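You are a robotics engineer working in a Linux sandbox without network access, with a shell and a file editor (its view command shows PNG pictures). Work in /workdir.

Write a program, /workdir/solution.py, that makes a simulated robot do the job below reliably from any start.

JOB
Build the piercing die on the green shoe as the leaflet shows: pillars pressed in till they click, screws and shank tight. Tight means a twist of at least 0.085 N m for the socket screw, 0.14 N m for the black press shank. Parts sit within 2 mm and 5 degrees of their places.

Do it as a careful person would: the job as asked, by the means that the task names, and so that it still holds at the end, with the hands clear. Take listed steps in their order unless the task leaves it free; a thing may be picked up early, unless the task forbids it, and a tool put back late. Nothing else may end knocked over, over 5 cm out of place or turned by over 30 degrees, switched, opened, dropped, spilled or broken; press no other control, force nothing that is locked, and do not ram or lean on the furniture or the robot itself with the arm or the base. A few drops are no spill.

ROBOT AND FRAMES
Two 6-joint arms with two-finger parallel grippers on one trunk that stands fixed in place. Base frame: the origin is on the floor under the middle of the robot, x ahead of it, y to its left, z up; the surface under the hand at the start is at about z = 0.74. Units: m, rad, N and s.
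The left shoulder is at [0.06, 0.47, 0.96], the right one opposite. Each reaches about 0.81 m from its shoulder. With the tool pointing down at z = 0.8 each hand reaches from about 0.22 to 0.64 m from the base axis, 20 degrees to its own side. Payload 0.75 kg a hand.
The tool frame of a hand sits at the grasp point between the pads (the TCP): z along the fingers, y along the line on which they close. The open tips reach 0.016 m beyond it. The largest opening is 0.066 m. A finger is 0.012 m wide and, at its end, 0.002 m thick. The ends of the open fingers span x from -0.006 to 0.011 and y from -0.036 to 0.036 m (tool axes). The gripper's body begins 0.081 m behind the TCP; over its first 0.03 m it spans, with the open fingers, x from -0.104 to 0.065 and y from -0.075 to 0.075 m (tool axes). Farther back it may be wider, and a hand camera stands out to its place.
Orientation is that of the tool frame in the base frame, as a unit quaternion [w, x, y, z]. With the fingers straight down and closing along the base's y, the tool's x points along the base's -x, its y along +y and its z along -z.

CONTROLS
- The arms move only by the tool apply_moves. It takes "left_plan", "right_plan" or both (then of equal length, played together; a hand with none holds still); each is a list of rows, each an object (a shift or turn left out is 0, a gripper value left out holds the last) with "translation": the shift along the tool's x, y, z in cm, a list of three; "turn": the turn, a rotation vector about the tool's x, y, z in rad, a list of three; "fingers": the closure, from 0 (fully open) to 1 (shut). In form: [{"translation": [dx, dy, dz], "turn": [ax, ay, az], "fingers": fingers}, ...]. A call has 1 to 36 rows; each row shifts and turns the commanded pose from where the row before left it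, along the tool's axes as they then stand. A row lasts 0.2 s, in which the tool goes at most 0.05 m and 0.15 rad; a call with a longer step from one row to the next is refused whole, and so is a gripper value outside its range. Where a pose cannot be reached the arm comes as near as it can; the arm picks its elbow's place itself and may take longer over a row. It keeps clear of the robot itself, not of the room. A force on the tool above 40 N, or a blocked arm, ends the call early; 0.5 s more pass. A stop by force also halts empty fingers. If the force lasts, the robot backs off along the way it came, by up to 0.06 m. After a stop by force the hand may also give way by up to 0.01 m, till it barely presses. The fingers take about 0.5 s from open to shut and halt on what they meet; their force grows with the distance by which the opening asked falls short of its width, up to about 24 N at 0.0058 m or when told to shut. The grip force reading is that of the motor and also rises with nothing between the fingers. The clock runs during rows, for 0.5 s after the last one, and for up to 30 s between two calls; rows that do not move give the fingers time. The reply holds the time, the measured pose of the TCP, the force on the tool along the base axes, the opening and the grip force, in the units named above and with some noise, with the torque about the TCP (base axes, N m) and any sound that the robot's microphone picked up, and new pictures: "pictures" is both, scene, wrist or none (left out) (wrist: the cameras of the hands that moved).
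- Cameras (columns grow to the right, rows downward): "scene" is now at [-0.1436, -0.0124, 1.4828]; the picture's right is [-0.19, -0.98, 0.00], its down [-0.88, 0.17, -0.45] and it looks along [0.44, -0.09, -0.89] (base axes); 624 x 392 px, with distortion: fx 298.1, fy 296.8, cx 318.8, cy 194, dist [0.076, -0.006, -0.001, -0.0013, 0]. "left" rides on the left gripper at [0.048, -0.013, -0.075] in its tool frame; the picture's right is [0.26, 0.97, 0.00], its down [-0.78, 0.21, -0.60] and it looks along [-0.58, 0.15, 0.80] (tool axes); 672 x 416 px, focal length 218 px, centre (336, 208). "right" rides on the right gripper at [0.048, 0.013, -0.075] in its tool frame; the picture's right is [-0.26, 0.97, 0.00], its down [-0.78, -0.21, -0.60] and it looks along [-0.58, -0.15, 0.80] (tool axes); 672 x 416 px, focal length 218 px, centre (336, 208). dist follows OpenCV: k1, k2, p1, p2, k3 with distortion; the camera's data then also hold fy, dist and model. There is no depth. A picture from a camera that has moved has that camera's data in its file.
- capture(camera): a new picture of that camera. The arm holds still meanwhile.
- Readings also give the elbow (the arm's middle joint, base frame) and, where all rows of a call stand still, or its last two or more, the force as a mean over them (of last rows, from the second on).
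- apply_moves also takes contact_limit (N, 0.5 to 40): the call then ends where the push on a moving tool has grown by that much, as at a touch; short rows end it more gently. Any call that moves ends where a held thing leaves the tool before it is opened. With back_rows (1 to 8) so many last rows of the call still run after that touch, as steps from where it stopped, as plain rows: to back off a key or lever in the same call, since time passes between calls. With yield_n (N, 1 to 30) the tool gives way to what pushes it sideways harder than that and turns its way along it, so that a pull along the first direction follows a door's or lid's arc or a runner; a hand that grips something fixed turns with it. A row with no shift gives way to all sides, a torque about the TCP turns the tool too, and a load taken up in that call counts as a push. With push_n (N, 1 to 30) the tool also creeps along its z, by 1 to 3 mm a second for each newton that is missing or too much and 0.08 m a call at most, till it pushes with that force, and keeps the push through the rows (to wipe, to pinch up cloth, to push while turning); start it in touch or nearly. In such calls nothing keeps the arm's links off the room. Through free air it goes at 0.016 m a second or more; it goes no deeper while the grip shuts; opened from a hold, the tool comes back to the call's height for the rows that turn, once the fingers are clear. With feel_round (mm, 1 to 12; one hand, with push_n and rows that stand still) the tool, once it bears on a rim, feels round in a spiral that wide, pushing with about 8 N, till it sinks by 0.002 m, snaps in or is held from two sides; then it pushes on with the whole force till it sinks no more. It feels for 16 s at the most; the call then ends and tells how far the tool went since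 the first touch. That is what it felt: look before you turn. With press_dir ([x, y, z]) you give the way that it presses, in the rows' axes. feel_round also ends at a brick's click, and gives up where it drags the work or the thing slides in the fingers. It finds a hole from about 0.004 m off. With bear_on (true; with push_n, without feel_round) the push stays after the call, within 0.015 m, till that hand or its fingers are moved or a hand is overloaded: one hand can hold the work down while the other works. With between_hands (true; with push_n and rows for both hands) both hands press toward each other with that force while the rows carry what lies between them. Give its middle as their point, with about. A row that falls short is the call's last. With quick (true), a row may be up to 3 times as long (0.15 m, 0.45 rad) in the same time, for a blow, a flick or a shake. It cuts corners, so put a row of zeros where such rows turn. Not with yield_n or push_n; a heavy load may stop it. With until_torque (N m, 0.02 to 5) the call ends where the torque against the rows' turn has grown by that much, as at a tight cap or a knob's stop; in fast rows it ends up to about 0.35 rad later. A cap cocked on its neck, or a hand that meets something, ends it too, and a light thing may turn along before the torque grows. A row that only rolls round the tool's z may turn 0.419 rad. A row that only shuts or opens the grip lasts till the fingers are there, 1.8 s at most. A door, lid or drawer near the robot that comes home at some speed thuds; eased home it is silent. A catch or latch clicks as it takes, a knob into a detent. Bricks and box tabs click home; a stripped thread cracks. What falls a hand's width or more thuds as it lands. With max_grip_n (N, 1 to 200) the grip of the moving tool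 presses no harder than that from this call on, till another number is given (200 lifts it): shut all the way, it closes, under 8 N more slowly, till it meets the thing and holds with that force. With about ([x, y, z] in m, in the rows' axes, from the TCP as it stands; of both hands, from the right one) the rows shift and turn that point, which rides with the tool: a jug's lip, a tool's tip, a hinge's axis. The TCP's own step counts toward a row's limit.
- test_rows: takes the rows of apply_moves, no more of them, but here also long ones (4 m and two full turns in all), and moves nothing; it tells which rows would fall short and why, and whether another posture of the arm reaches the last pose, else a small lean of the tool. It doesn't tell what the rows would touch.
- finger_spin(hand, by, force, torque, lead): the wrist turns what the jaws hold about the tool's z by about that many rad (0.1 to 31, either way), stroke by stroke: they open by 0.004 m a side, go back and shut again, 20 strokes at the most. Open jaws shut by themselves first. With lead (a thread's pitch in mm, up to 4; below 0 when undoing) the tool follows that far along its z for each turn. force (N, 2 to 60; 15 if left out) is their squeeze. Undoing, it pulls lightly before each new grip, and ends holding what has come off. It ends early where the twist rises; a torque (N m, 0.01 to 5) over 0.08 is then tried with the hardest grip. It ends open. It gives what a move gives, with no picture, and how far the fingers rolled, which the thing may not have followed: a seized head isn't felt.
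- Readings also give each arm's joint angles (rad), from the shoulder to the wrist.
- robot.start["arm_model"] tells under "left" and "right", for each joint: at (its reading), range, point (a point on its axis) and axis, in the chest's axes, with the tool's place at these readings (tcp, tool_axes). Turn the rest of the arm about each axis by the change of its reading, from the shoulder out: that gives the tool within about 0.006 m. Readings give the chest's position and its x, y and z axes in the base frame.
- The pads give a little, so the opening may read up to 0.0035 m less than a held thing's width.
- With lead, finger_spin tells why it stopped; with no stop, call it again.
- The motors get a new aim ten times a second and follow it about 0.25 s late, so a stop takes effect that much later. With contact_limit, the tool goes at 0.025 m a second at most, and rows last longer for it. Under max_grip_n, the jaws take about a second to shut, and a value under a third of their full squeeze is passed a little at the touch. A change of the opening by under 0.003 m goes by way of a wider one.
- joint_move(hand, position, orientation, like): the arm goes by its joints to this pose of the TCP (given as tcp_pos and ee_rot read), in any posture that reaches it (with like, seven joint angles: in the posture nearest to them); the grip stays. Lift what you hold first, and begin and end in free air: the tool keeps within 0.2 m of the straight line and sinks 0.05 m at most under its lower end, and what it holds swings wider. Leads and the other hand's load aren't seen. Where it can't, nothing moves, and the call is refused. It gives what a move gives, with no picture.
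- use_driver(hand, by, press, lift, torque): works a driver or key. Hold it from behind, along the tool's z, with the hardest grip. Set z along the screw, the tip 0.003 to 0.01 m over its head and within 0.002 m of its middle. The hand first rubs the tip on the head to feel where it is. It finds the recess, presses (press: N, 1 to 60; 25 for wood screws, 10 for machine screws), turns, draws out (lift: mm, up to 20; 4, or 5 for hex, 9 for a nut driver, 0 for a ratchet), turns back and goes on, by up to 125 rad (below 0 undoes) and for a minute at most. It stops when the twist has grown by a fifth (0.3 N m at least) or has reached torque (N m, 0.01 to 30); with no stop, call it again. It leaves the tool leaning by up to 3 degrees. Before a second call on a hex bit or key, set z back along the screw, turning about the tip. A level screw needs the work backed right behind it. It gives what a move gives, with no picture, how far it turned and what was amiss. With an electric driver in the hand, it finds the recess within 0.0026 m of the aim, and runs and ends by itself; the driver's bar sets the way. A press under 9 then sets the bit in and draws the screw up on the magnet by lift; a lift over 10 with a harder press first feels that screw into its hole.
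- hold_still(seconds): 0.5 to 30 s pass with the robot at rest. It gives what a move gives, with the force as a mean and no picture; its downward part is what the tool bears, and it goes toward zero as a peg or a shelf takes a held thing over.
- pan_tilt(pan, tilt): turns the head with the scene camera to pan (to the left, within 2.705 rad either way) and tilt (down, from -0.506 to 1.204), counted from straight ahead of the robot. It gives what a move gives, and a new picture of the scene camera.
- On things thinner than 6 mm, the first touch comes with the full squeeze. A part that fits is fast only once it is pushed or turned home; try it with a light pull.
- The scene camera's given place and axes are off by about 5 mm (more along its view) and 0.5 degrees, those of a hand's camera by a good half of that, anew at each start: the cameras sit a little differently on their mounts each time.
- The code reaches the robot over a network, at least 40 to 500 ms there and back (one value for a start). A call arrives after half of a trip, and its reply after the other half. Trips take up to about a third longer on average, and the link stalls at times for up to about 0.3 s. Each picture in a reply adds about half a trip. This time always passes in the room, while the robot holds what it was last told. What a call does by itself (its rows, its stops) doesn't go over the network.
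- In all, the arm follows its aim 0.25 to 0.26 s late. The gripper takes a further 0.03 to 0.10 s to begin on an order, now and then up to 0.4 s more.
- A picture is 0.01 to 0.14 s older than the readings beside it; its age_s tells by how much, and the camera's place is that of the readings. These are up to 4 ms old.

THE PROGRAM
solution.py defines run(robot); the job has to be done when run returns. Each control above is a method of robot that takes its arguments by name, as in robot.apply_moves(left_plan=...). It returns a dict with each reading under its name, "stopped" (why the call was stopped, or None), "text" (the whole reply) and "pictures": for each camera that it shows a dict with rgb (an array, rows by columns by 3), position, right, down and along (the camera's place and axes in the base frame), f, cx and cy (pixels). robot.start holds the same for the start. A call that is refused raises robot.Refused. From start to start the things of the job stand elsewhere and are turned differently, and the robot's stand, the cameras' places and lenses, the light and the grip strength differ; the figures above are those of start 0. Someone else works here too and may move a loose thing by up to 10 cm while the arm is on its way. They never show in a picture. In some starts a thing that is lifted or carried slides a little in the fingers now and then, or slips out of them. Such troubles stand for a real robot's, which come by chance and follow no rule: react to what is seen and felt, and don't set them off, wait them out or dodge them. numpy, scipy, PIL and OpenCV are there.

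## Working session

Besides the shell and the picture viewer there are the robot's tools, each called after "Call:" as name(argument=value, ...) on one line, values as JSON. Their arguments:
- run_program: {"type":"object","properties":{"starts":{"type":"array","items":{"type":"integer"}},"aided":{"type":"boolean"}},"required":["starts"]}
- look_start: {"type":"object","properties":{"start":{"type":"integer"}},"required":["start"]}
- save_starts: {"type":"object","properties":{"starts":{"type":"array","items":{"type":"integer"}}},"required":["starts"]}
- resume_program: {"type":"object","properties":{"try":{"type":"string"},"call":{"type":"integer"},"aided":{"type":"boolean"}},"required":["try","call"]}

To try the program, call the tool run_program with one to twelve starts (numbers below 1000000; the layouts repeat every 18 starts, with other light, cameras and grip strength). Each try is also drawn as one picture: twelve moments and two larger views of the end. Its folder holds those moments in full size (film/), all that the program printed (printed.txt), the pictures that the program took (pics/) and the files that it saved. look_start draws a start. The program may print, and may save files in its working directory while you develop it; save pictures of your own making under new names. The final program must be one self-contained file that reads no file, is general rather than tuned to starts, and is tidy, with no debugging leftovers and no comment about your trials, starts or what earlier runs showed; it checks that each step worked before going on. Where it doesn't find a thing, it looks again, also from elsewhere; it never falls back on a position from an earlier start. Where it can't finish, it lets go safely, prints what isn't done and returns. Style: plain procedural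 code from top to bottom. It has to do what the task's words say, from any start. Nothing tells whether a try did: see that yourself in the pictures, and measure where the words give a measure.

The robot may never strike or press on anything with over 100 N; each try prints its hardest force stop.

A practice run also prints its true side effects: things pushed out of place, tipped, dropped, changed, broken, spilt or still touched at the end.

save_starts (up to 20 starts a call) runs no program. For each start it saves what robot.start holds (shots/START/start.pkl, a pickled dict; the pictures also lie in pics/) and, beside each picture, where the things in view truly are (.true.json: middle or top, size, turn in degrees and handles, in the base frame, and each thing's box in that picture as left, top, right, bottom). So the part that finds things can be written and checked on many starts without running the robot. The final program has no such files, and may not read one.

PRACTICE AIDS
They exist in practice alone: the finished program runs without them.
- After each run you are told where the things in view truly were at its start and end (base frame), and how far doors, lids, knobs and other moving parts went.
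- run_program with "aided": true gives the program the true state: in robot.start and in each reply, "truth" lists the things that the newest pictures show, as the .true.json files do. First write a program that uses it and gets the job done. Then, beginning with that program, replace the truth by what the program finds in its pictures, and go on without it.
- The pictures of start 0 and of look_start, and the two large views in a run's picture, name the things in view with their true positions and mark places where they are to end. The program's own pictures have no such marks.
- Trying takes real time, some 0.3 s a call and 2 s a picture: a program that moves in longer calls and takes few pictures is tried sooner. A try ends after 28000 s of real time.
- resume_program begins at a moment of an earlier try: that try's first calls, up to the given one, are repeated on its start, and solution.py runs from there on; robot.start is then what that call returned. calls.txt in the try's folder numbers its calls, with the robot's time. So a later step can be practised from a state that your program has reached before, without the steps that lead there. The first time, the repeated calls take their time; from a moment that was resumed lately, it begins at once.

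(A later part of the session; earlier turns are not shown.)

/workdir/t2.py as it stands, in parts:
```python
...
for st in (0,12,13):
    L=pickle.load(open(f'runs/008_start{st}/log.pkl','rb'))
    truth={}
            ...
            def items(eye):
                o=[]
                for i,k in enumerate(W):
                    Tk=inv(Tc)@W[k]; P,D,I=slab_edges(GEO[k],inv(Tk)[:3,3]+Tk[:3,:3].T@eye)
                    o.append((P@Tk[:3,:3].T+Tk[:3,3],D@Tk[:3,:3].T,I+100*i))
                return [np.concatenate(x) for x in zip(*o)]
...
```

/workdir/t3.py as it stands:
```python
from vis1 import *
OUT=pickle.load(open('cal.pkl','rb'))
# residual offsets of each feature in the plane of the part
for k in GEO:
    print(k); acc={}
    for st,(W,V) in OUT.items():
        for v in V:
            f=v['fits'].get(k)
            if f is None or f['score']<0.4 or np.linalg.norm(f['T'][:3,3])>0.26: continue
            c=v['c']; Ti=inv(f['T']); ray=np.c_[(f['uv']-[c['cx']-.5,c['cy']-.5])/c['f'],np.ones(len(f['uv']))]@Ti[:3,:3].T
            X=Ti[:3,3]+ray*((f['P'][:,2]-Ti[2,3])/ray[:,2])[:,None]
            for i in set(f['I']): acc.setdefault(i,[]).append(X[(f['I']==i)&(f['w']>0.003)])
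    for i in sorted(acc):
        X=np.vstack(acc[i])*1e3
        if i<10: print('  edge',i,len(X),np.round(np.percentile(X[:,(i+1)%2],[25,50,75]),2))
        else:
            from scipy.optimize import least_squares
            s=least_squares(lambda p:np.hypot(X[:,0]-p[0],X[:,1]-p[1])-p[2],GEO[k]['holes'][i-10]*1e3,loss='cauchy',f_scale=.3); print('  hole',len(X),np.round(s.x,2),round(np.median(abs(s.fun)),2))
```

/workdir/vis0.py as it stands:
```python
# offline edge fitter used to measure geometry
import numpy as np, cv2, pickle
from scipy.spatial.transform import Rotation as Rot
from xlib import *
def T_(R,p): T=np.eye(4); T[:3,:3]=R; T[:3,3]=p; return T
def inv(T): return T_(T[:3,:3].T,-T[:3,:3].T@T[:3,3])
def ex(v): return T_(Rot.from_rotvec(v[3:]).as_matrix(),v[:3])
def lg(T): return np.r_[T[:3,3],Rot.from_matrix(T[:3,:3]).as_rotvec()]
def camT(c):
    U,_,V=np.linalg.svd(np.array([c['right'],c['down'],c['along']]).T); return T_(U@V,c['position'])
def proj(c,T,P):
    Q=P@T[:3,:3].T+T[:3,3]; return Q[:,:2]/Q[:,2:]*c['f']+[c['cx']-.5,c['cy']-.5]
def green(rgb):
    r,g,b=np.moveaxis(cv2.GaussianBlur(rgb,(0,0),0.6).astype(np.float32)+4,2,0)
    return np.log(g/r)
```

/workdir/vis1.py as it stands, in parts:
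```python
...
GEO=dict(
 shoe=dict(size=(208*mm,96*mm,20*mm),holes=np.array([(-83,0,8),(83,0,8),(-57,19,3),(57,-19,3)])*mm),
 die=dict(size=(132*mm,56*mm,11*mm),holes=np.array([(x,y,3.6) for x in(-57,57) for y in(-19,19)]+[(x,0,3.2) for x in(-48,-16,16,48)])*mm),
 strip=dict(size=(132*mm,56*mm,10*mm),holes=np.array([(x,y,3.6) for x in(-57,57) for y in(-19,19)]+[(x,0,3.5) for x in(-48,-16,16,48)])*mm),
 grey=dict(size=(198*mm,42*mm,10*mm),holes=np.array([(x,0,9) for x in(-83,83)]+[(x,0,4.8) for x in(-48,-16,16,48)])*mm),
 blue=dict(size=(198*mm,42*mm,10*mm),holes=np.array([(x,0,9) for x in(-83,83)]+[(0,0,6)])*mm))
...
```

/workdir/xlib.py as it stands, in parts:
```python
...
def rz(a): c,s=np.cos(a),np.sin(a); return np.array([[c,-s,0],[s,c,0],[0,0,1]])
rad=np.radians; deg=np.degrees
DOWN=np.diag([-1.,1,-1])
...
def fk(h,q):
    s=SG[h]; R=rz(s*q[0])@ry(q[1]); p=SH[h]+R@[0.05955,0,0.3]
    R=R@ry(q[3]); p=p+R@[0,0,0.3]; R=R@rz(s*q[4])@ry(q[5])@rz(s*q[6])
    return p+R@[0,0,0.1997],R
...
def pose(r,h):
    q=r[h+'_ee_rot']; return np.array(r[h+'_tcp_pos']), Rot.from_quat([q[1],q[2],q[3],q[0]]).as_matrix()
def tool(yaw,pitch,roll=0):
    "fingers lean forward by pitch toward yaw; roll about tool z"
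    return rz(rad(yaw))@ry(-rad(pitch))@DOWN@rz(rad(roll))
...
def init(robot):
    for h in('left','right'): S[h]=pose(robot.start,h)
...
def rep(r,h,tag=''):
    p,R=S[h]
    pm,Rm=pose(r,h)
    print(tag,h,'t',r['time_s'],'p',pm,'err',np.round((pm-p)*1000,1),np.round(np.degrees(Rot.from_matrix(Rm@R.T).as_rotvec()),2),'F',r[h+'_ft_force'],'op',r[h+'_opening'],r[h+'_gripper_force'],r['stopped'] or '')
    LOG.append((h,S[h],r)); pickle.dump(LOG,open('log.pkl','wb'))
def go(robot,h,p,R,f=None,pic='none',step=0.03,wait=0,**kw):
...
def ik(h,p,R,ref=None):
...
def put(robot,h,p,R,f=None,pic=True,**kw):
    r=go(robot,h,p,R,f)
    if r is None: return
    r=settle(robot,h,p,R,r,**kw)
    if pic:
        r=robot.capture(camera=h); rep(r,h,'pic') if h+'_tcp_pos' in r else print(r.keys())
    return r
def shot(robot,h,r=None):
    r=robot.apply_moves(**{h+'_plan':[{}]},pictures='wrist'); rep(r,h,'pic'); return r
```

```bash
cd /workdir; python3 - <<'E'
s=open('vis1.py').read()
s=s.replace('(-57,19,3),(57,-19,3)','(-57,21,3),(57,-21,3)').replace('for y in(-19,19)','for y in(-21,21)').replace('(-48,-16,16,48)','(-49.5,-16.5,16.5,49.5)').replace('(x,0,3.2)','(x,0,2.7)').replace('(x,0,3.5)','(x,0,3.0)').replace('(x,0,4.8)','(x,0,4.5)').replace('(x,0,9)','(x,0,8.7)').replace('(x,y,3.6)','(x,y,3.4)')
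open('vis1.py','w').write(s)
E
export OMP_NUM_THREADS=1; python3 t2.py >/dev/null; python3 t3.py | grep -v edge
cat > t4.py <<'E'
from vis1 import *
from scipy.optimize import least_squares
OUT=pickle.load(open('cal.pkl','rb'))
I6=[0,1,3,4,5,6]
def chain(h,q):
    s=SG[h]; R1=rz(s*q[0]); R2=R1@ry(q[1]); p4=SH[h]+R2@[0.05955,0,0.3]; R4=R2@ry(q[3]); p6=p4+R4@[0,0,.3]
    R5=R4@rz(s*q[4]); R6=R5@ry(q[5]); R7=R6@rz(s*q[6]); p=p6+R7@[0,0,.1997]
    ax=[s*R1[:,2],R2[:,1],R4[:,1],s*R4[:,2],R6[:,1],s*R7[:,2]]; pt=[SH[h],SH[h],p4,p6,p6,p]
    return np.array(ax),np.array(pt),p,R7
def feats(v):
    h=v['hand']; p,R=pose(v['r'],h); q=ik(h,p,R); ax,pt,p,R=chain(h,q)
    ms=[(0.79,1,pt[1]*.33+pt[2]*.67),(0.32,2,pt[2]*.5+pt[3]*.5),(0.41,3,pt[2]*.17+pt[3]*.83),(0.115,4,pt[3]+R[:,2]*.04),(0.55,5,pt[3]+R[:,2]*.12)]
    tau=np.array([sum(ax[j]@np.cross(c-pt[j],[0,0,-9.81*m]) for m,k,c in ms if k>=j) for j in range(6)])
    return q,tau
res={}
for st,(W,V) in OUT.items():
  for h in('left','right'):
    vs=[v for v in V if v['hand']==h and v['score']>0.4]
    F=[feats(v) for v in vs]; M=[inv(T_(*pose(v['r'],h)[::-1]))@v['Tc'] for v in vs]
    def model(x,mode):
        out=[]
        for v,(q,tau),m in zip(vs,F,M):
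            q=q.copy(); q[I6]+=x[:6]
            if mode>0: q[I6]+=x[12:18]*tau
            p,R=fk(h,q); out.append(T_(R,p)@m@ex(x[6:12]))
        return out
    def fun(x,mode):
        r=[]
        for v,T in zip(vs,model(x,mode)):
            for k,f in v['fits'].items():
                if f['score']<0.5: continue
                Wk=W[k] if k=='shoe' else W[k]@ex(np.r_[x[18+3*list(W).index(k):][:2],0,0,0,x[18+3*list(W).index(k)+2]])
                e=lg(inv(f['T'])@inv(T)@Wk); C=np.linalg.inv(f['H']/.5**2+np.eye(6))+np.diag([.5e-3]*3+[rad(.2)]*3)**2
                r.append(np.linalg.solve(np.linalg.cholesky(C),e))
        return np.r_[np.concatenate(r),x[:6]/.05,x[6:9]/.003,x[9:12]/.006,x[12:18]/.03,x[18:]/.002]
    for mode in(0,1):
        s=least_squares(fun,np.zeros(33),args=(mode,),loss='soft_l1',x_scale=1e-3,max_nfev=12); x=s.x
        print(st,h,mode,'cost %.0f'%s.cost,len(s.fun),'off',np.round(deg(x[:6]),2),'cam',np.round(x[6:9]*1e3,1),np.round(deg(x[9:12]),2),'flex',np.round(x[12:18]*1e3,1))
    E=np.array([np.r_[(W['shoe']@inv(v['fits']['shoe']['T']))[:3,3]-T[:3,3],Rot.from_matrix((W['shoe']@inv(v['fits']['shoe']['T']))[:3,:3]@T[:3,:3].T).as_rotvec()] for v,T in zip(vs,model(x,1)) if 'shoe' in v['fits']])
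    print('   resid',np.round(np.median(abs(E),0)*np.r_[[1e3]*3,[57.3]*3],2))
E
python3 t4.py
```

```text
shoe
  hole 1495 [-83.03   0.05   8.  ] 0.12
  hole 1571 [83.06  0.06  7.97] 0.12
  hole 807 [-56.98  21.08   2.85] 0.14
  hole 892 [ 57.06 -21.     2.88] 0.16
die
  hole 60 [-57.18 -21.15   3.16] 0.13
  hole 136 [-57.05  20.98   3.2 ] 0.12
  hole 103 [ 57.18 -21.05   3.18] 0.1
  hole 212 [57.12 20.93  3.11] 0.1
  hole 96 [-49.13  -0.1    2.67] 0.11
  hole 124 [-16.52   0.     2.69] 0.09
  hole 128 [16.61 -0.02  2.64] 0.09
  hole 149 [49.16 -0.07  2.6 ] 0.11
strip
  hole 128 [-56.7  -21.27   3.18] 0.26
  hole 167 [-56.7   20.62   3.16] 0.25
  hole 243 [ 57.27 -21.38   3.22] 0.34
  hole 259 [57.04 20.52  3.13] 0.4
  hole 157 [-48.85  -0.46   2.87] 0.27
  hole 191 [-16.27  -0.38   2.88] 0.2
  hole 240 [16.68 -0.35  2.89] 0.22
  hole 266 [49.24 -0.28  2.94] 0.31
grey
  hole 134 [-82.86  -0.03   8.48] 0.17
  hole 92 [82.74 -0.24  8.43] 0.26
  hole 61 [-49.12  -0.16   4.49] 0.21
  hole 55 [-16.59  -0.11   4.41] 0.26
  hole 58 [16.44  0.04  4.44] 0.16
  hole 48 [48.79 -0.35  4.3 ] 0.19
blue
  hole 290 [-82.85  -0.28   8.34] 0.21
  hole 70 [82.79 -0.34  7.93] 0.25
  hole 146 [-0.04 -0.14  6.02] 0.19
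0 left 0 cost 120 519 off [ 0.25  0.19  0.11 -1.28  0.23  0.04] cam [-1.9  0.5 -0.2] [-0.01  0.24  0.15] flex [ 0.  0. -0.  0.  0. -0.]
0 left 1 cost 108 519 off [ 0.25  0.6   0.08 -1.31  0.23  0.05] cam [-1.8  0.8 -1. ] [-0.    0.23  0.13] flex [ 0.  -0.6 -0.5 -7.9 -2.2 -0. ]
   resid [1.28 0.71 0.99 0.19 0.24 0.12]
0 right 0 cost 269 537 off [-1.29 -0.06 -0.43  2.01  2.15 -1.71] cam [ 1.8 -1.8  0.2] [ 0.    1.1  -1.21] flex [ 0.  0.  0. -0. -0. -0.]
0 right 1 cost 420 537 off [-0.99 -0.12 -0.03  1.59  1.49 -1.55] cam [ 0.7  0.5 -0.7] [ 0.12  1.21 -1.  ] flex [-0.  -0.2  1.3 -3.7 -2.5 -0. ]
   resid [3.59 1.   0.41 0.14 0.7  0.13]
12 left 0 cost 62 501 off [ 0.12  0.17  0.27 -0.58 -0.77 -1.19] cam [ 1.6 -2.  -2.7] [ 0.1  -0.21 -0.13] flex [ 0.  0.  0. -0.  0. -0.]
12 left 1 cost 65 501 off [ 0.12  0.16  0.17 -0.58 -0.75 -0.62] cam [ 2.1 -2.  -2.7] [ 0.08 -0.54  0.32] flex [-0.   0.   0.5  1.7 -1.3  0. ]
   resid [0.72 0.42 0.7  0.13 0.16 0.05]
12 right 0 cost 96 525 off [-0.59  0.19 -0.    1.8  -0.1  -0.71] cam [2.7 0.9 2. ] [-0.2  -0.11 -0.12] flex [ 0. -0.  0. -0. -0. -0.]
12 right 1 cost 82 525 off [-0.58 -0.18 -0.07  1.78 -0.21 -0.7 ] cam [2.8 0.9 2.3] [-0.2  -0.11 -0.12] flex [ 0.   0.5  1.4  1.3 -5.7  0. ]
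   resid [1.01 0.46 0.64 0.11 0.21 0.05]
13 left 0 cost 154 477 off [-0.25 -0.08 -0.03  0.82  0.22 -2.48] cam [ 4.1  1.5 -2.4] [ 0.39 -1.57  1.86] flex [ 0.  0. -0.  0.  0. -0.]
13 left 1 cost 242 477 off [-0.15  0.05  0.02  0.71  0.28 -2.4 ] cam [ 4.6  1.5 -2.6] [ 0.4  -1.6   1.75] flex [-0.  -0.1 -0.7  0.2 -1.7 -0. ]
   resid [1.53 0.55 0.56 0.1  0.32 0.11]
13 right 0 cost 181 375 off [ 0.79  0.39 -0.26 -3.22  0.66 -0.24] cam [1.9 0.9 5. ] [ 0.43 -0.28 -0.5 ] flex [-0. -0.  0. -0.  0. -0.]
13 right 1 cost 169 375 off [ 0.72  0.61  0.05 -3.17  0.67 -0.26] cam [2.1 1.2 4.9] [ 0.47 -0.32 -0.55] flex [-0.  -0.3 -2.2 -6.7  3.  -0. ]
   resid [1.86 0.94 0.64 0.17 0.43 0.08]
```

```bash
cd /workdir; cat > t4.py <<'E'
from vis1 import *
OUT=pickle.load(open('cal.pkl','rb'))
I6=[0,1,3,4,5,6]
def chain(h,q):
    s=SG[h]; R1=rz(s*q[0]); R2=R1@ry(q[1]); p4=SH[h]+R2@[0.05955,0,0.3]; R4=R2@ry(q[3]); p6=p4+R4@[0,0,.3]
    R5=R4@rz(s*q[4]); R6=R5@ry(q[5]); R7=R6@rz(s*q[6]); p=p6+R7@[0,0,.1997]
    ax=[s*R1[:,2],R2[:,1],R4[:,1],s*R4[:,2],R6[:,1],s*R7[:,2]]; pt=[SH[h],SH[h],p4,p6,p6,p]
    return np.array(ax),np.array(pt),p,R7
def feats(v):
    h=v['hand']; p,R=pose(v['r'],h); q=ik(h,p,R); ax,pt,p,R=chain(h,q)
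    ms=[(0.79,1,pt[1]*.33+pt[2]*.67),(0.32,2,pt[2]*.5+pt[3]*.5),(0.41,3,pt[2]*.17+pt[3]*.83),(0.115,4,pt[3]+R[:,2]*.04),(0.55,5,pt[3]+R[:,2]*.12-R[:,0]*.005)]
    tau=np.array([sum(ax[j]@np.cross(c-pt[j],[0,0,-9.81*m]) for m,k,c in ms if k>=j) for j in range(6)])
    return q,tau
for st,(W,V) in OUT.items():
  L=pickle.load(open(f'runs/008_start{st}/log.pkl','rb'))
  hist={}; prev={}; sg={}
  for h,cmd,r in L:
      if h=='scene': continue
      q=ik(h,*pose(r,h)); d=q-prev.get(h,q); prev[h]=q; sg[h]=np.clip(sg.get(h,0)+d[I6]/0.01,-1,1); hist[r['time_s']]=sg[h]
  for h in('left','right'):
    vs=[v for v in V if v['hand']==h and v['score']>0.4]
    F=[feats(v) for v in vs]; M=[inv(T_(*pose(v['r'],h)[::-1]))@v['Tc'] for v in vs]
    def model(x,mode):
        out=[]
        for v,(q,tau),m in zip(vs,F,M):
            q=q.copy(); q[I6]+=x[:6]
            if mode>0: q[I6]+=x[12:18]*tau
            if mode>1: q[I6]+=x[18:24]*np.tanh(tau/0.03)
            if mode>2: q[I6]+=x[24:30]*hist[v['r']['time_s']]
            p,R=fk(h,q); out.append(T_(R,p)@m@ex(x[6:12]))
        return out
    def fun(x,mode,raw=False):
        r=[];E=[]
        for v,T in zip(vs,model(x,mode)):
            for k,f in v['fits'].items():
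                if f['score']<0.55: continue
                i=30+3*list(W).index(k)
                Wk=W[k] if k=='shoe' else W[k]@ex(np.r_[x[i:i+2],0,0,0,x[i+2]*5])
                e=lg(inv(f['T'])@inv(T)@Wk); C=np.linalg.inv(f['H']/.7**2+np.eye(6))+np.diag([.3e-3]*3+[rad(.1)]*3)**2
                r.append(np.linalg.solve(np.linalg.cholesky(C),e))
                if k=='shoe':E.append(e)
        if raw: return np.array(E)
        return np.r_[np.concatenate(r),x[:6]/.05,x[6:9]/.003,x[9:12]/.006,x[12:18]/.03,x[18:30]/.01,x[30:]/.001]
    x=np.zeros(45)
    for mode in(0,1,2,3):
        for it in range(3):
            r=fun(x,mode); J=np.array([(fun(x+1e-6*e,mode)-r)/1e-6 for e in np.eye(45)]).T; d=np.zeros(45)
            for k in range(6):
                w=1/(1+((r+J@d)/(3 if it or mode or k>2 else 100))**2); w[-45:]=1; d=-np.linalg.solve(J.T@(w[:,None]*J),J.T@(w*r))
            x=x+d
        r=fun(x,mode)
        print(st,h,mode,'cost %.0f'%np.log1p(r**2).sum(),'resid',np.round(np.median(abs(fun(x,mode,True)),0)*np.r_[[1e3]*3,[57.3]*3],2),[f"off {np.round(deg(x[:6]),2)} cam {np.round(x[6:9]*1e3,1)} {np.round(deg(x[9:12]),2)}",f"flex {np.round(x[12:18]*1e3,1)}",f"flex {np.round(x[12:18]*1e3,1)} lash {np.round(x[18:24]*1e3,1)}",f"dir {np.round(x[24:30]*1e3,1)}"][mode])
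E
OMP_NUM_THREADS=1 python3 t4.py | tr -s ' '
```

```text
0 left 0 cost 227 resid [0.28 0.33 0.71 0.26 0.17 0.09] off [ 0.26 0.21 0.1 -1.29 0.23 0.01] cam [-1.9 0.6 -0.3] [-0.01 0.26 0.15]
0 left 1 cost 206 resid [0.26 0.3 0.59 0.25 0.2 0.1 ] flex [ 0. -0.6 -0.2 -8.4 -3.2 9.4]
0 left 2 cost 204 resid [0.27 0.29 0.6 0.25 0.21 0.1 ] flex [ 0. -0.6 -0.4 -6.5 -3.9 0.5] lash [ 0. 0.4 0. -0.5 0.2 1.2]
0 left 3 cost 202 resid [0.3 0.27 0.6 0.25 0.21 0.1 ] dir [ 0. -0.2 0. -0.2 0.2 0.4]
0 right 0 cost 346 resid [0.49 0.41 0.44 0.5 0.1 0.18] off [-1.26 -0.07 -0.39 1.95 2.08 -3.16] cam [ 3.3 -1.3 0.4] [ 0.02 0.17 -0.05]
0 right 1 cost 315 resid [0.58 0.31 0.35 0.45 0.17 0.2 ] flex [ 0. -1.1 -2. -7.7 6.7 -20.4]
0 right 2 cost 307 resid [0.5 0.26 0.41 0.43 0.18 0.19] flex [ 0. -1.1 -1.6 2. 8.3 -1.2] lash [ 0. 0.5 -0.4 -2.4 -0.2 -5.9]
0 right 3 cost 297 resid [0.53 0.31 0.41 0.44 0.19 0.18] dir [-0.3 -0.2 0.4 0.2 0.9 0.3]
12 left 0 cost 129 resid [0.19 0.19 0.36 0.16 0.14 0.03] off [ 0.12 0.18 0.26 -0.59 -0.75 -1.2 ] cam [ 1.6 -1.9 -2.7] [ 0.1 -0.21 -0.14]
12 left 1 cost 120 resid [0.22 0.16 0.36 0.18 0.13 0.03] flex [ 0. -0. -0.6 -3.2 -3.9 1. ]
12 left 2 cost 120 resid [0.24 0.16 0.36 0.17 0.14 0.03] flex [ 0. -0. -0.6 -1.9 -4.3 -0. ] lash [ 0. 0.2 0.3 -0.3 0.1 -0.2]
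12 left 3 cost 118 resid [0.22 0.16 0.34 0.18 0.14 0.03] dir [-0. -0. -0. -0.1 0.1 0.3]
12 right 0 cost 186 resid [0.21 0.27 0.35 0.29 0.13 0.07] off [-0.59 0.26 -0.08 1.8 -0.05 -0.7 ] cam [2.6 1.2 1.9] [-0.17 -0.11 -0.11]
12 right 1 cost 159 resid [0.26 0.23 0.34 0.26 0.11 0.06] flex [ 0. 0.6 1.2 0.6 -6.3 -6. ]
12 right 2 cost 157 resid [0.27 0.2 0.33 0.27 0.11 0.06] flex [ 0. 0.5 1.7 2. -4. -0. ] lash [ 0. -0.1 -0.1 -0.4 -0.6 -1. ]
12 right 3 cost 152 resid [0.27 0.21 0.36 0.28 0.1 0.05] dir [ 0.1 -0.1 0.1 -0.3 0.1 0.2]
13 left 0 cost 195 resid [0.18 0.23 0.42 0.25 0.15 0.06] off [-0.3 -0.06 -0.06 0.88 0.22 -4.94] cam [ 1.5 0.6 -2.6] [ 0.25 -0.08 -0.01]
13 left 1 cost 189 resid [0.22 0.23 0.44 0.27 0.15 0.07] flex [ 0. -0.2 -2.7 1.5 2.6 31. ]
13 left 2 cost 185 resid [0.2 0.22 0.45 0.27 0.14 0.06] flex [ 0. -0.1 -3.4 2.8 3.2 1.7] lash [ 0. 0.1 0.3 -0.2 0.4 6.3]
13 left 3 cost 183 resid [0.21 0.21 0.41 0.29 0.14 0.08] dir [-0. 0.2 -0.1 -0.2 -0.2 0.6]
13 right 0 cost 243 resid [0.4 0.46 0.46 0.45 0.23 0.07] off [ 0.78 0.38 -0.24 -3.21 0.62 -0.47] cam [2.1 1.1 5.2] [ 0.49 -0.41 -0.34]
13 right 1 cost 187 resid [0.35 0.43 0.48 0.3 0.16 0.08] flex [ 0. -1.7 -4. -14.6 2.7 1. ]
13 right 2 cost 187 resid [0.3 0.4 0.44 0.29 0.15 0.07] flex [ 0. -1.7 -4. -16.6 2.6 0.3] lash [ 0. 1.2 -0.1 0.6 -0.1 0.1]
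13 right 3 cost 172 resid [0.29 0.24 0.44 0.28 0.16 0.09] dir [-0.7 0.1 0.1 -0. 0.7 -0.3]
```

```bash
cd /workdir
cat > t5.py <<'E'
from vis1 import *
ims=[]
for s in range(18):
    d=pickle.load(open(f'shots/{s}/start.pkl','rb'))
    o=[]
    for h in('left','right'):
        c=d['pictures'][h]; M=inv(T_(*pose(d,h)[::-1]))@camT(c)
        o.append(f"{np.round(M[:3,3]*1e3,1)} {np.round(deg(Rot.from_matrix(M[:3,:3]).as_rotvec()),2)} {c['f']} {c['cx']} {c['cy']} {c['rgb'].shape} {'dist' in c}")
        if s<6: ims.append(c['rgb'][120:240,220:460,::-1])
    c=d['pictures']['scene']; print(s,*o,c['f'],c['rgb'].shape,c.get('dist'))
cv2.imwrite('v/a.png',cv2.resize(np.vstack([np.hstack(ims[i:i+2]) for i in range(0,12,2)]),None,fx=1.5,fy=1.5))
E
python3 t5.py | tr -s ' '
```

```text
0 [ 47.8 -13. -74.7] [-31.06 -24.04 72.37] 218.1 336.0 208.0 (416, 672, 3) False [ 48.7 13.2 -74.9] [-25.49 -33.47 100.8 ] 218.1 336.0 208.0 (416, 672, 3) False 298.1 (392, 624, 3) [ 0.076 -0.006 -0.001 -0.0013 0. ]
1 [ 47.3 -13.5 -74.9] [-31.15 -23.97 72.38] 218.1 336.0 208.0 (416, 672, 3) False [ 48.4 13.5 -75.2] [-25.69 -33.46 100.76] 218.1 336.0 208.0 (416, 672, 3) False 230.1 (392, 624, 3) [ 0.076 -0.006 -0.001 -0.0013 0. ]
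2 [ 48.2 -12. -75.1] [-31.07 -24.04 72.4 ] 218.1 336.0 208.0 (416, 672, 3) False [ 48.3 12.3 -75.3] [-25.55 -33.36 100.89] 218.1 336.0 208.0 (416, 672, 3) False 270.1 (392, 624, 3) [ 0.076 -0.006 -0.001 -0.0013 0. ]
3 [ 47.8 -12.3 -74.4] [-31.11 -23.96 72.47] 218.1 336.0 208.0 (416, 672, 3) False [ 48.4 12.6 -75. ] [-25.61 -33.41 100.76] 218.1 336.0 208.0 (416, 672, 3) False 286.0 (392, 624, 3) [ 0.076 -0.006 -0.001 -0.0013 0. ]
4 [ 47.8 -12.5 -74.9] [-31.11 -24.01 72.32] 218.1 336.0 208.0 (416, 672, 3) False [ 48.8 12.6 -75.1] [-25.66 -33.35 100.74] 218.1 336.0 208.0 (416, 672, 3) False 276.1 (392, 624, 3) [ 0.076 -0.006 -0.001 -0.0013 0. ]
5 [ 47.5 -13.1 -75.3] [-31.11 -23.98 72.44] 218.1 336.0 208.0 (416, 672, 3) False [ 48.7 13.2 -74.5] [-25.74 -33.46 100.83] 218.1 336.0 208.0 (416, 672, 3) False 233.8 (392, 624, 3) [ 0.076 -0.006 -0.001 -0.0013 0. ]
6 [ 48.6 -12.4 -75. ] [-31.1 -24. 72.36] 218.1 336.0 208.0 (416, 672, 3) False [ 48.3 12.6 -74.8] [-25.66 -33.46 100.83] 218.1 336.0 208.0 (416, 672, 3) False 228.6 (392, 624, 3) [ 0.076 -0.006 -0.001 -0.0013 0. ]
7 [ 47.6 -12.4 -75. ] [-31.09 -23.99 72.49] 218.1 336.0 208.0 (416, 672, 3) False [ 48.6 13.1 -74.8] [-25.65 -33.38 100.86] 218.1 336.0 208.0 (416, 672, 3) False 269.4 (392, 624, 3) [ 0.076 -0.006 -0.001 -0.0013 0. ]
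8 [ 47.4 -13.2 -75.2] [-31.19 -23.92 72.49] 218.1 336.0 208.0 (416, 672, 3) False [ 48.5 13.2 -75.1] [-25.66 -33.4 100.84] 218.1 336.0 208.0 (416, 672, 3) False 243.4 (392, 624, 3) [ 0.076 -0.006 -0.001 -0.0013 0. ]
9 [ 48.3 -13.3 -74.8] [-31.12 -23.92 72.4 ] 218.1 336.0 208.0 (416, 672, 3) False [ 47.8 13.1 -75. ] [-25.7 -33.32 100.73] 218.1 336.0 208.0 (416, 672, 3) False 281.5 (392, 624, 3) [ 0.076 -0.006 -0.001 -0.0013 0. ]
10 [ 48.1 -12.1 -75. ] [-31.18 -23.89 72.43] 218.1 336.0 208.0 (416, 672, 3) False [ 48.1 12.5 -74.9] [-25.66 -33.36 100.8 ] 218.1 336.0 208.0 (416, 672, 3) False 241.4 (392, 624, 3) [ 0.076 -0.006 -0.001 -0.0013 0. ]
11 [ 47.7 -12.8 -75. ] [-31.02 -23.88 72.5 ] 218.1 336.0 208.0 (416, 672, 3) False [ 48.4 13.2 -74.4] [-25.66 -33.35 100.81] 218.1 336.0 208.0 (416, 672, 3) False 278.2 (392, 624, 3) [ 0.076 -0.006 -0.001 -0.0013 0. ]
12 [ 48.3 -13.5 -74.9] [-31.2 -23.85 72.51] 218.1 336.0 208.0 (416, 672, 3) False [ 48.2 13.2 -74.7] [-25.71 -33.33 100.84] 218.1 336.0 208.0 (416, 672, 3) False 240.2 (392, 624, 3) [ 0.076 -0.006 -0.001 -0.0013 0. ]
13 [ 48.1 -12. -75. ] [-31.15 -24.09 72.3 ] 218.1 336.0 208.0 (416, 672, 3) False [ 48.4 12.3 -75.1] [-25.7 -33.3 100.76] 218.1 336.0 208.0 (416, 672, 3) False 255.1 (392, 624, 3) [ 0.076 -0.006 -0.001 -0.0013 0. ]
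14 [ 48. -12.5 -74.6] [-31.29 -23.96 72.27] 218.1 336.0 208.0 (416, 672, 3) False [ 48.6 12.9 -74.5] [-25.71 -33.29 100.72] 218.1 336.0 208.0 (416, 672, 3) False 266.8 (392, 624, 3) [ 0.076 -0.006 -0.001 -0.0013 0. ]
15 [ 48.5 -13.6 -75.2] [-31.25 -23.84 72.53] 218.1 336.0 208.0 (416, 672, 3) False [ 47.9 13.3 -75.3] [-25.7 -33.37 100.88] 218.1 336.0 208.0 (416, 672, 3) False 285.9 (392, 624, 3) [ 0.076 -0.006 -0.001 -0.0013 0. ]
16 [ 47.8 -11.9 -75.1] [-31.07 -23.99 72.46] 218.1 336.0 208.0 (416, 672, 3) False [ 48.5 12.3 -74.8] [-25.68 -33.33 100.79] 218.1 336.0 208.0 (416, 672, 3) False 308.7 (392, 624, 3) [ 0.076 -0.006 -0.001 -0.0013 0. ]
17 [ 48.1 -13.4 -74.6] [-31.21 -24.04 72.4 ] 218.1 336.0 208.0 (416, 672, 3) False [ 47.9 13. -75.1] [-25.7 -33.35 100.81] 218.1 336.0 208.0 (416, 672, 3) False 253.1 (392, 624, 3) [ 0.076 -0.006 -0.001 -0.0013 0. ]
```

View /workdir/v/a.png

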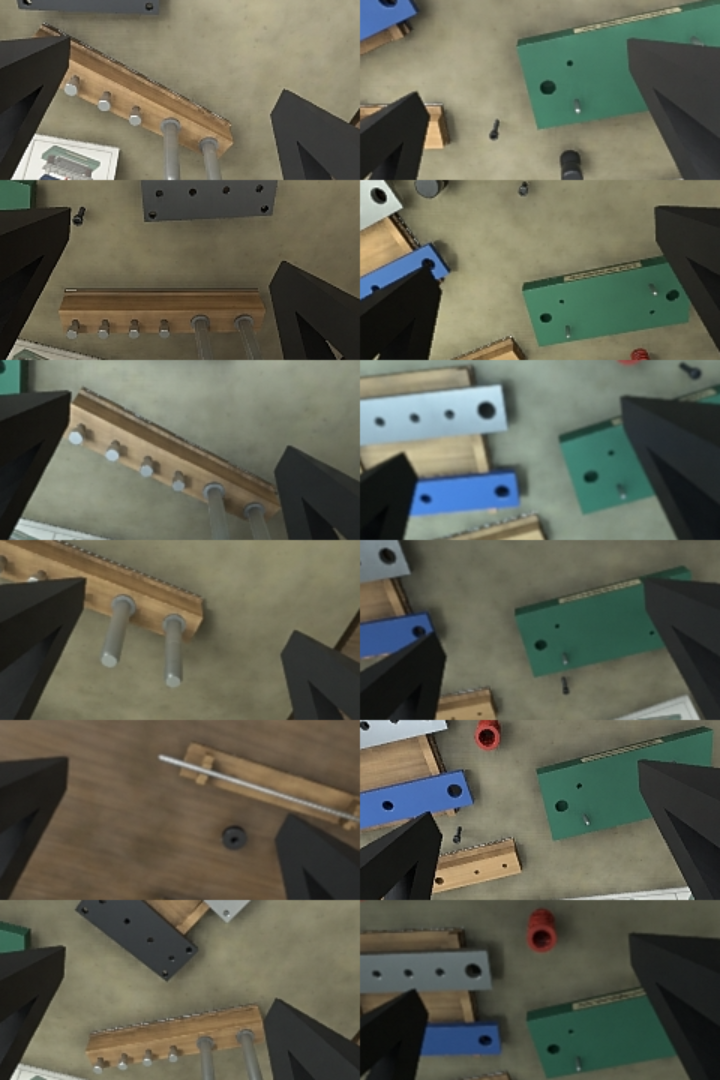

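```bash
cd /workdir; cat >> xlib.py <<'E'
OFF={'left':rad([0.26,0.21,0,0.1,-1.29,0.23,0.01]),'right':rad([-1.26,-0.07,0,-0.39,1.95,2.08,-3.16])}
def rd(h,p,R): return fk(h,ik(h,np.array(p,float),R)-OFF[h])
def tgo(robot,h,p,R,**k): return go(robot,h,*rd(h,p,R),**k)
def tput(robot,h,p,R,**k): return put(robot,h,*rd(h,p,R),pic=False,**k)
def grip(robot,h,f,pic='none',**k):
    r=robot.apply_moves(**{h+'_plan':[{'fingers':f},{},{}]},pictures=pic,**k); rep(r,h,'grip'); return r
def quiet(): sys.stdout=open('out.txt','w',buffering=1)
E
cat > solution.py <<'E'
import sys; sys.path.insert(0,'/workdir')
from xlib import *
def run(robot):
    init(robot); quiet()
    for h,s in(('left',1),('right',-1)):
        go(robot,h,[0.45,0.45*s,1.1],tool(0,80))
        for f in(0,.25,.5,.75,.9,1): grip(robot,h,f,pic='wrist')
        grip(robot,h,0)
    go(robot,'right',[0.36,-0.03,1.0],tool(80,75))
    h='left'
    for p,R in(([0.54,0.337,0.864],tool(-18,0)),([0.504,0.226,0.808],tool(-18,0))):
        tgo(robot,h,np.add(p,[0,0,0.11]),R,f=0.5)
        tput(robot,h,np.add(p,[0,0,0.03]),R); tput(robot,h,p,R); shot(robot,h)
        grip(robot,h,1,pic='wrist')
        tgo(robot,h,np.add(p,[0,0,0.1]),R,step=0.01,pic='wrist')
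        tgo(robot,h,[0.40,0.10,1.04 if p[2]>.85 else 1.0],R,pic='wrist',wait=2)
        shot(robot,'right')
        tgo(robot,h,[0.40,0.10,1.04 if p[2]>.85 else 1.0],tool(-100,0),pic='wrist',wait=2)
        shot(robot,'right')
        tgo(robot,h,np.add(p,[0,0,0.1]),R); tput(robot,h,np.add(p,[0,0,0.04]),R); tgo(robot,h,np.add(p,[0,0,-0.005]),R,step=0.005); grip(robot,h,0.5)
        tgo(robot,h,np.add(p,[0,0,0.13]),R)
    go(robot,'right',[0.3,-0.35,1.0],DOWN)
    R=tool(-50,15)
    tgo(robot,h,[0.428,0.057,0.93],R,f=0.6); tput(robot,h,[0.428,0.057,0.785],R); grip(robot,h,1,pic='wrist')
    tgo(robot,h,[0.35,0.057,0.785],R,step=0.005,pic='both'); grip(robot,h,0.6); tgo(robot,h,[0.35,0.057,0.93],R)
    go(robot,h,[0.3,0.35,1.0],DOWN)
    h='right'; R=tool(45,15)
    r=robot.capture(camera='scene'); t=[t for t in r['truth'] if 'shoe' in t['name']][0]; print(t)
    p=np.array(t['centre'])+rz(rad(t['yaw']))@[0.057,0.021,0.023]
    tgo(robot,h,p+[0,0,0.1],R,f=0.6); tput(robot,h,p,R); grip(robot,h,1,pic='wrist')
    tgo(robot,h,[0.395,-0.057,0.785],R,step=0.005,pic='both'); grip(robot,h,0.6); tgo(robot,h,[0.395,-0.057,0.93],R)
    go(robot,h,[0.3,-0.35,1.0],DOWN,pic='both')
E
```

```text
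(no output)
```

Call:
run_program(starts=[0], aided=true)

```text
start 0: the program crashed; ended at 160 s after 98 calls; force stops 0; side effects: none; picture: runs/009_start0/film.png
truly, at the start (base frame, m): bright die plate middle [0.31, 0.206, 0.765], turned -78.0 degrees; black stripper plate middle [0.408, 0.226, 0.765], turned -78.0 degrees; red die spring middle [0.262, 0.067, 0.763], turned 1.0 degrees; red die spring middle [0.317, -0.069, 0.763], turned 70.0 degrees; piercing punch middle [0.526, 0.295, 0.777], turned -108.0 degrees; piercing punch middle [0.515, 0.26, 0.777], turned -108.0 degrees; piercing punch middle [0.504, 0.226, 0.777], turned -108.0 degrees; piercing punch middle [0.493, 0.192, 0.777], turned -108.0 degrees; grey punch plate middle [0.261, -0.299, 0.765], turned -79.0 degrees; blue pressure plate middle [0.349, -0.282, 0.765], turned -79.0 degrees; guide pillar middle [0.557, 0.39, 0.819], turned -108.0 degrees; socket screw middle [0.489, -0.151, 0.757], turned 145.0 degrees; guide pillar middle [0.54, 0.337, 0.819], turned -108.0 degrees; socket screw middle [0.517, 0.127, 0.757], turned 128.0 degrees; black press shank middle [0.553, -0.076, 0.765], turned 129.0 degrees; green die shoe middle [0.449, 0.0, 0.762], turned -90.0 degrees
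truly, at the end (base frame, m): bright die plate middle [0.31, 0.206, 0.765], turned -78.0 degrees; black stripper plate middle [0.408, 0.226, 0.765], turned -78.0 degrees; red die spring middle [0.262, 0.067, 0.763], turned 1.0 degrees; red die spring middle [0.317, -0.069, 0.763], turned 70.0 degrees; piercing punch middle [0.526, 0.295, 0.777], turned -108.0 degrees; piercing punch middle [0.515, 0.26, 0.777], turned -108.0 degrees; piercing punch middle [0.504, 0.226, 0.777], turned -108.0 degrees; piercing punch middle [0.493, 0.192, 0.777], turned -108.0 degrees; grey punch plate middle [0.261, -0.299, 0.765], turned -79.0 degrees; blue pressure plate middle [0.349, -0.282, 0.765], turned -79.0 degrees; guide pillar middle [0.557, 0.39, 0.819], turned -108.0 degrees; socket screw middle [0.489, -0.151, 0.757], turned 145.0 degrees; guide pillar middle [0.54, 0.337, 0.819], turned -108.0 degrees; socket screw middle [0.517, 0.127, 0.757], turned 128.0 degrees; black press shank middle [0.553, -0.076, 0.765], turned 129.0 degrees; plate rest middle [0.359, 0.216, 0.75], turned -78.0 degrees
Traceback (most recent call last):
  File "solution.py", line 28, in run
    r=robot.capture(camera='scene'); t=[t for t in r['truth'] if 'shoe' in t['name']][0]; print(t)
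                                       ~~~~~~~~~~~~~~~~~~~~~~~~~~~~~~~~~~~~~~~~~~~~~~^^^
IndexError: list index out of range
```

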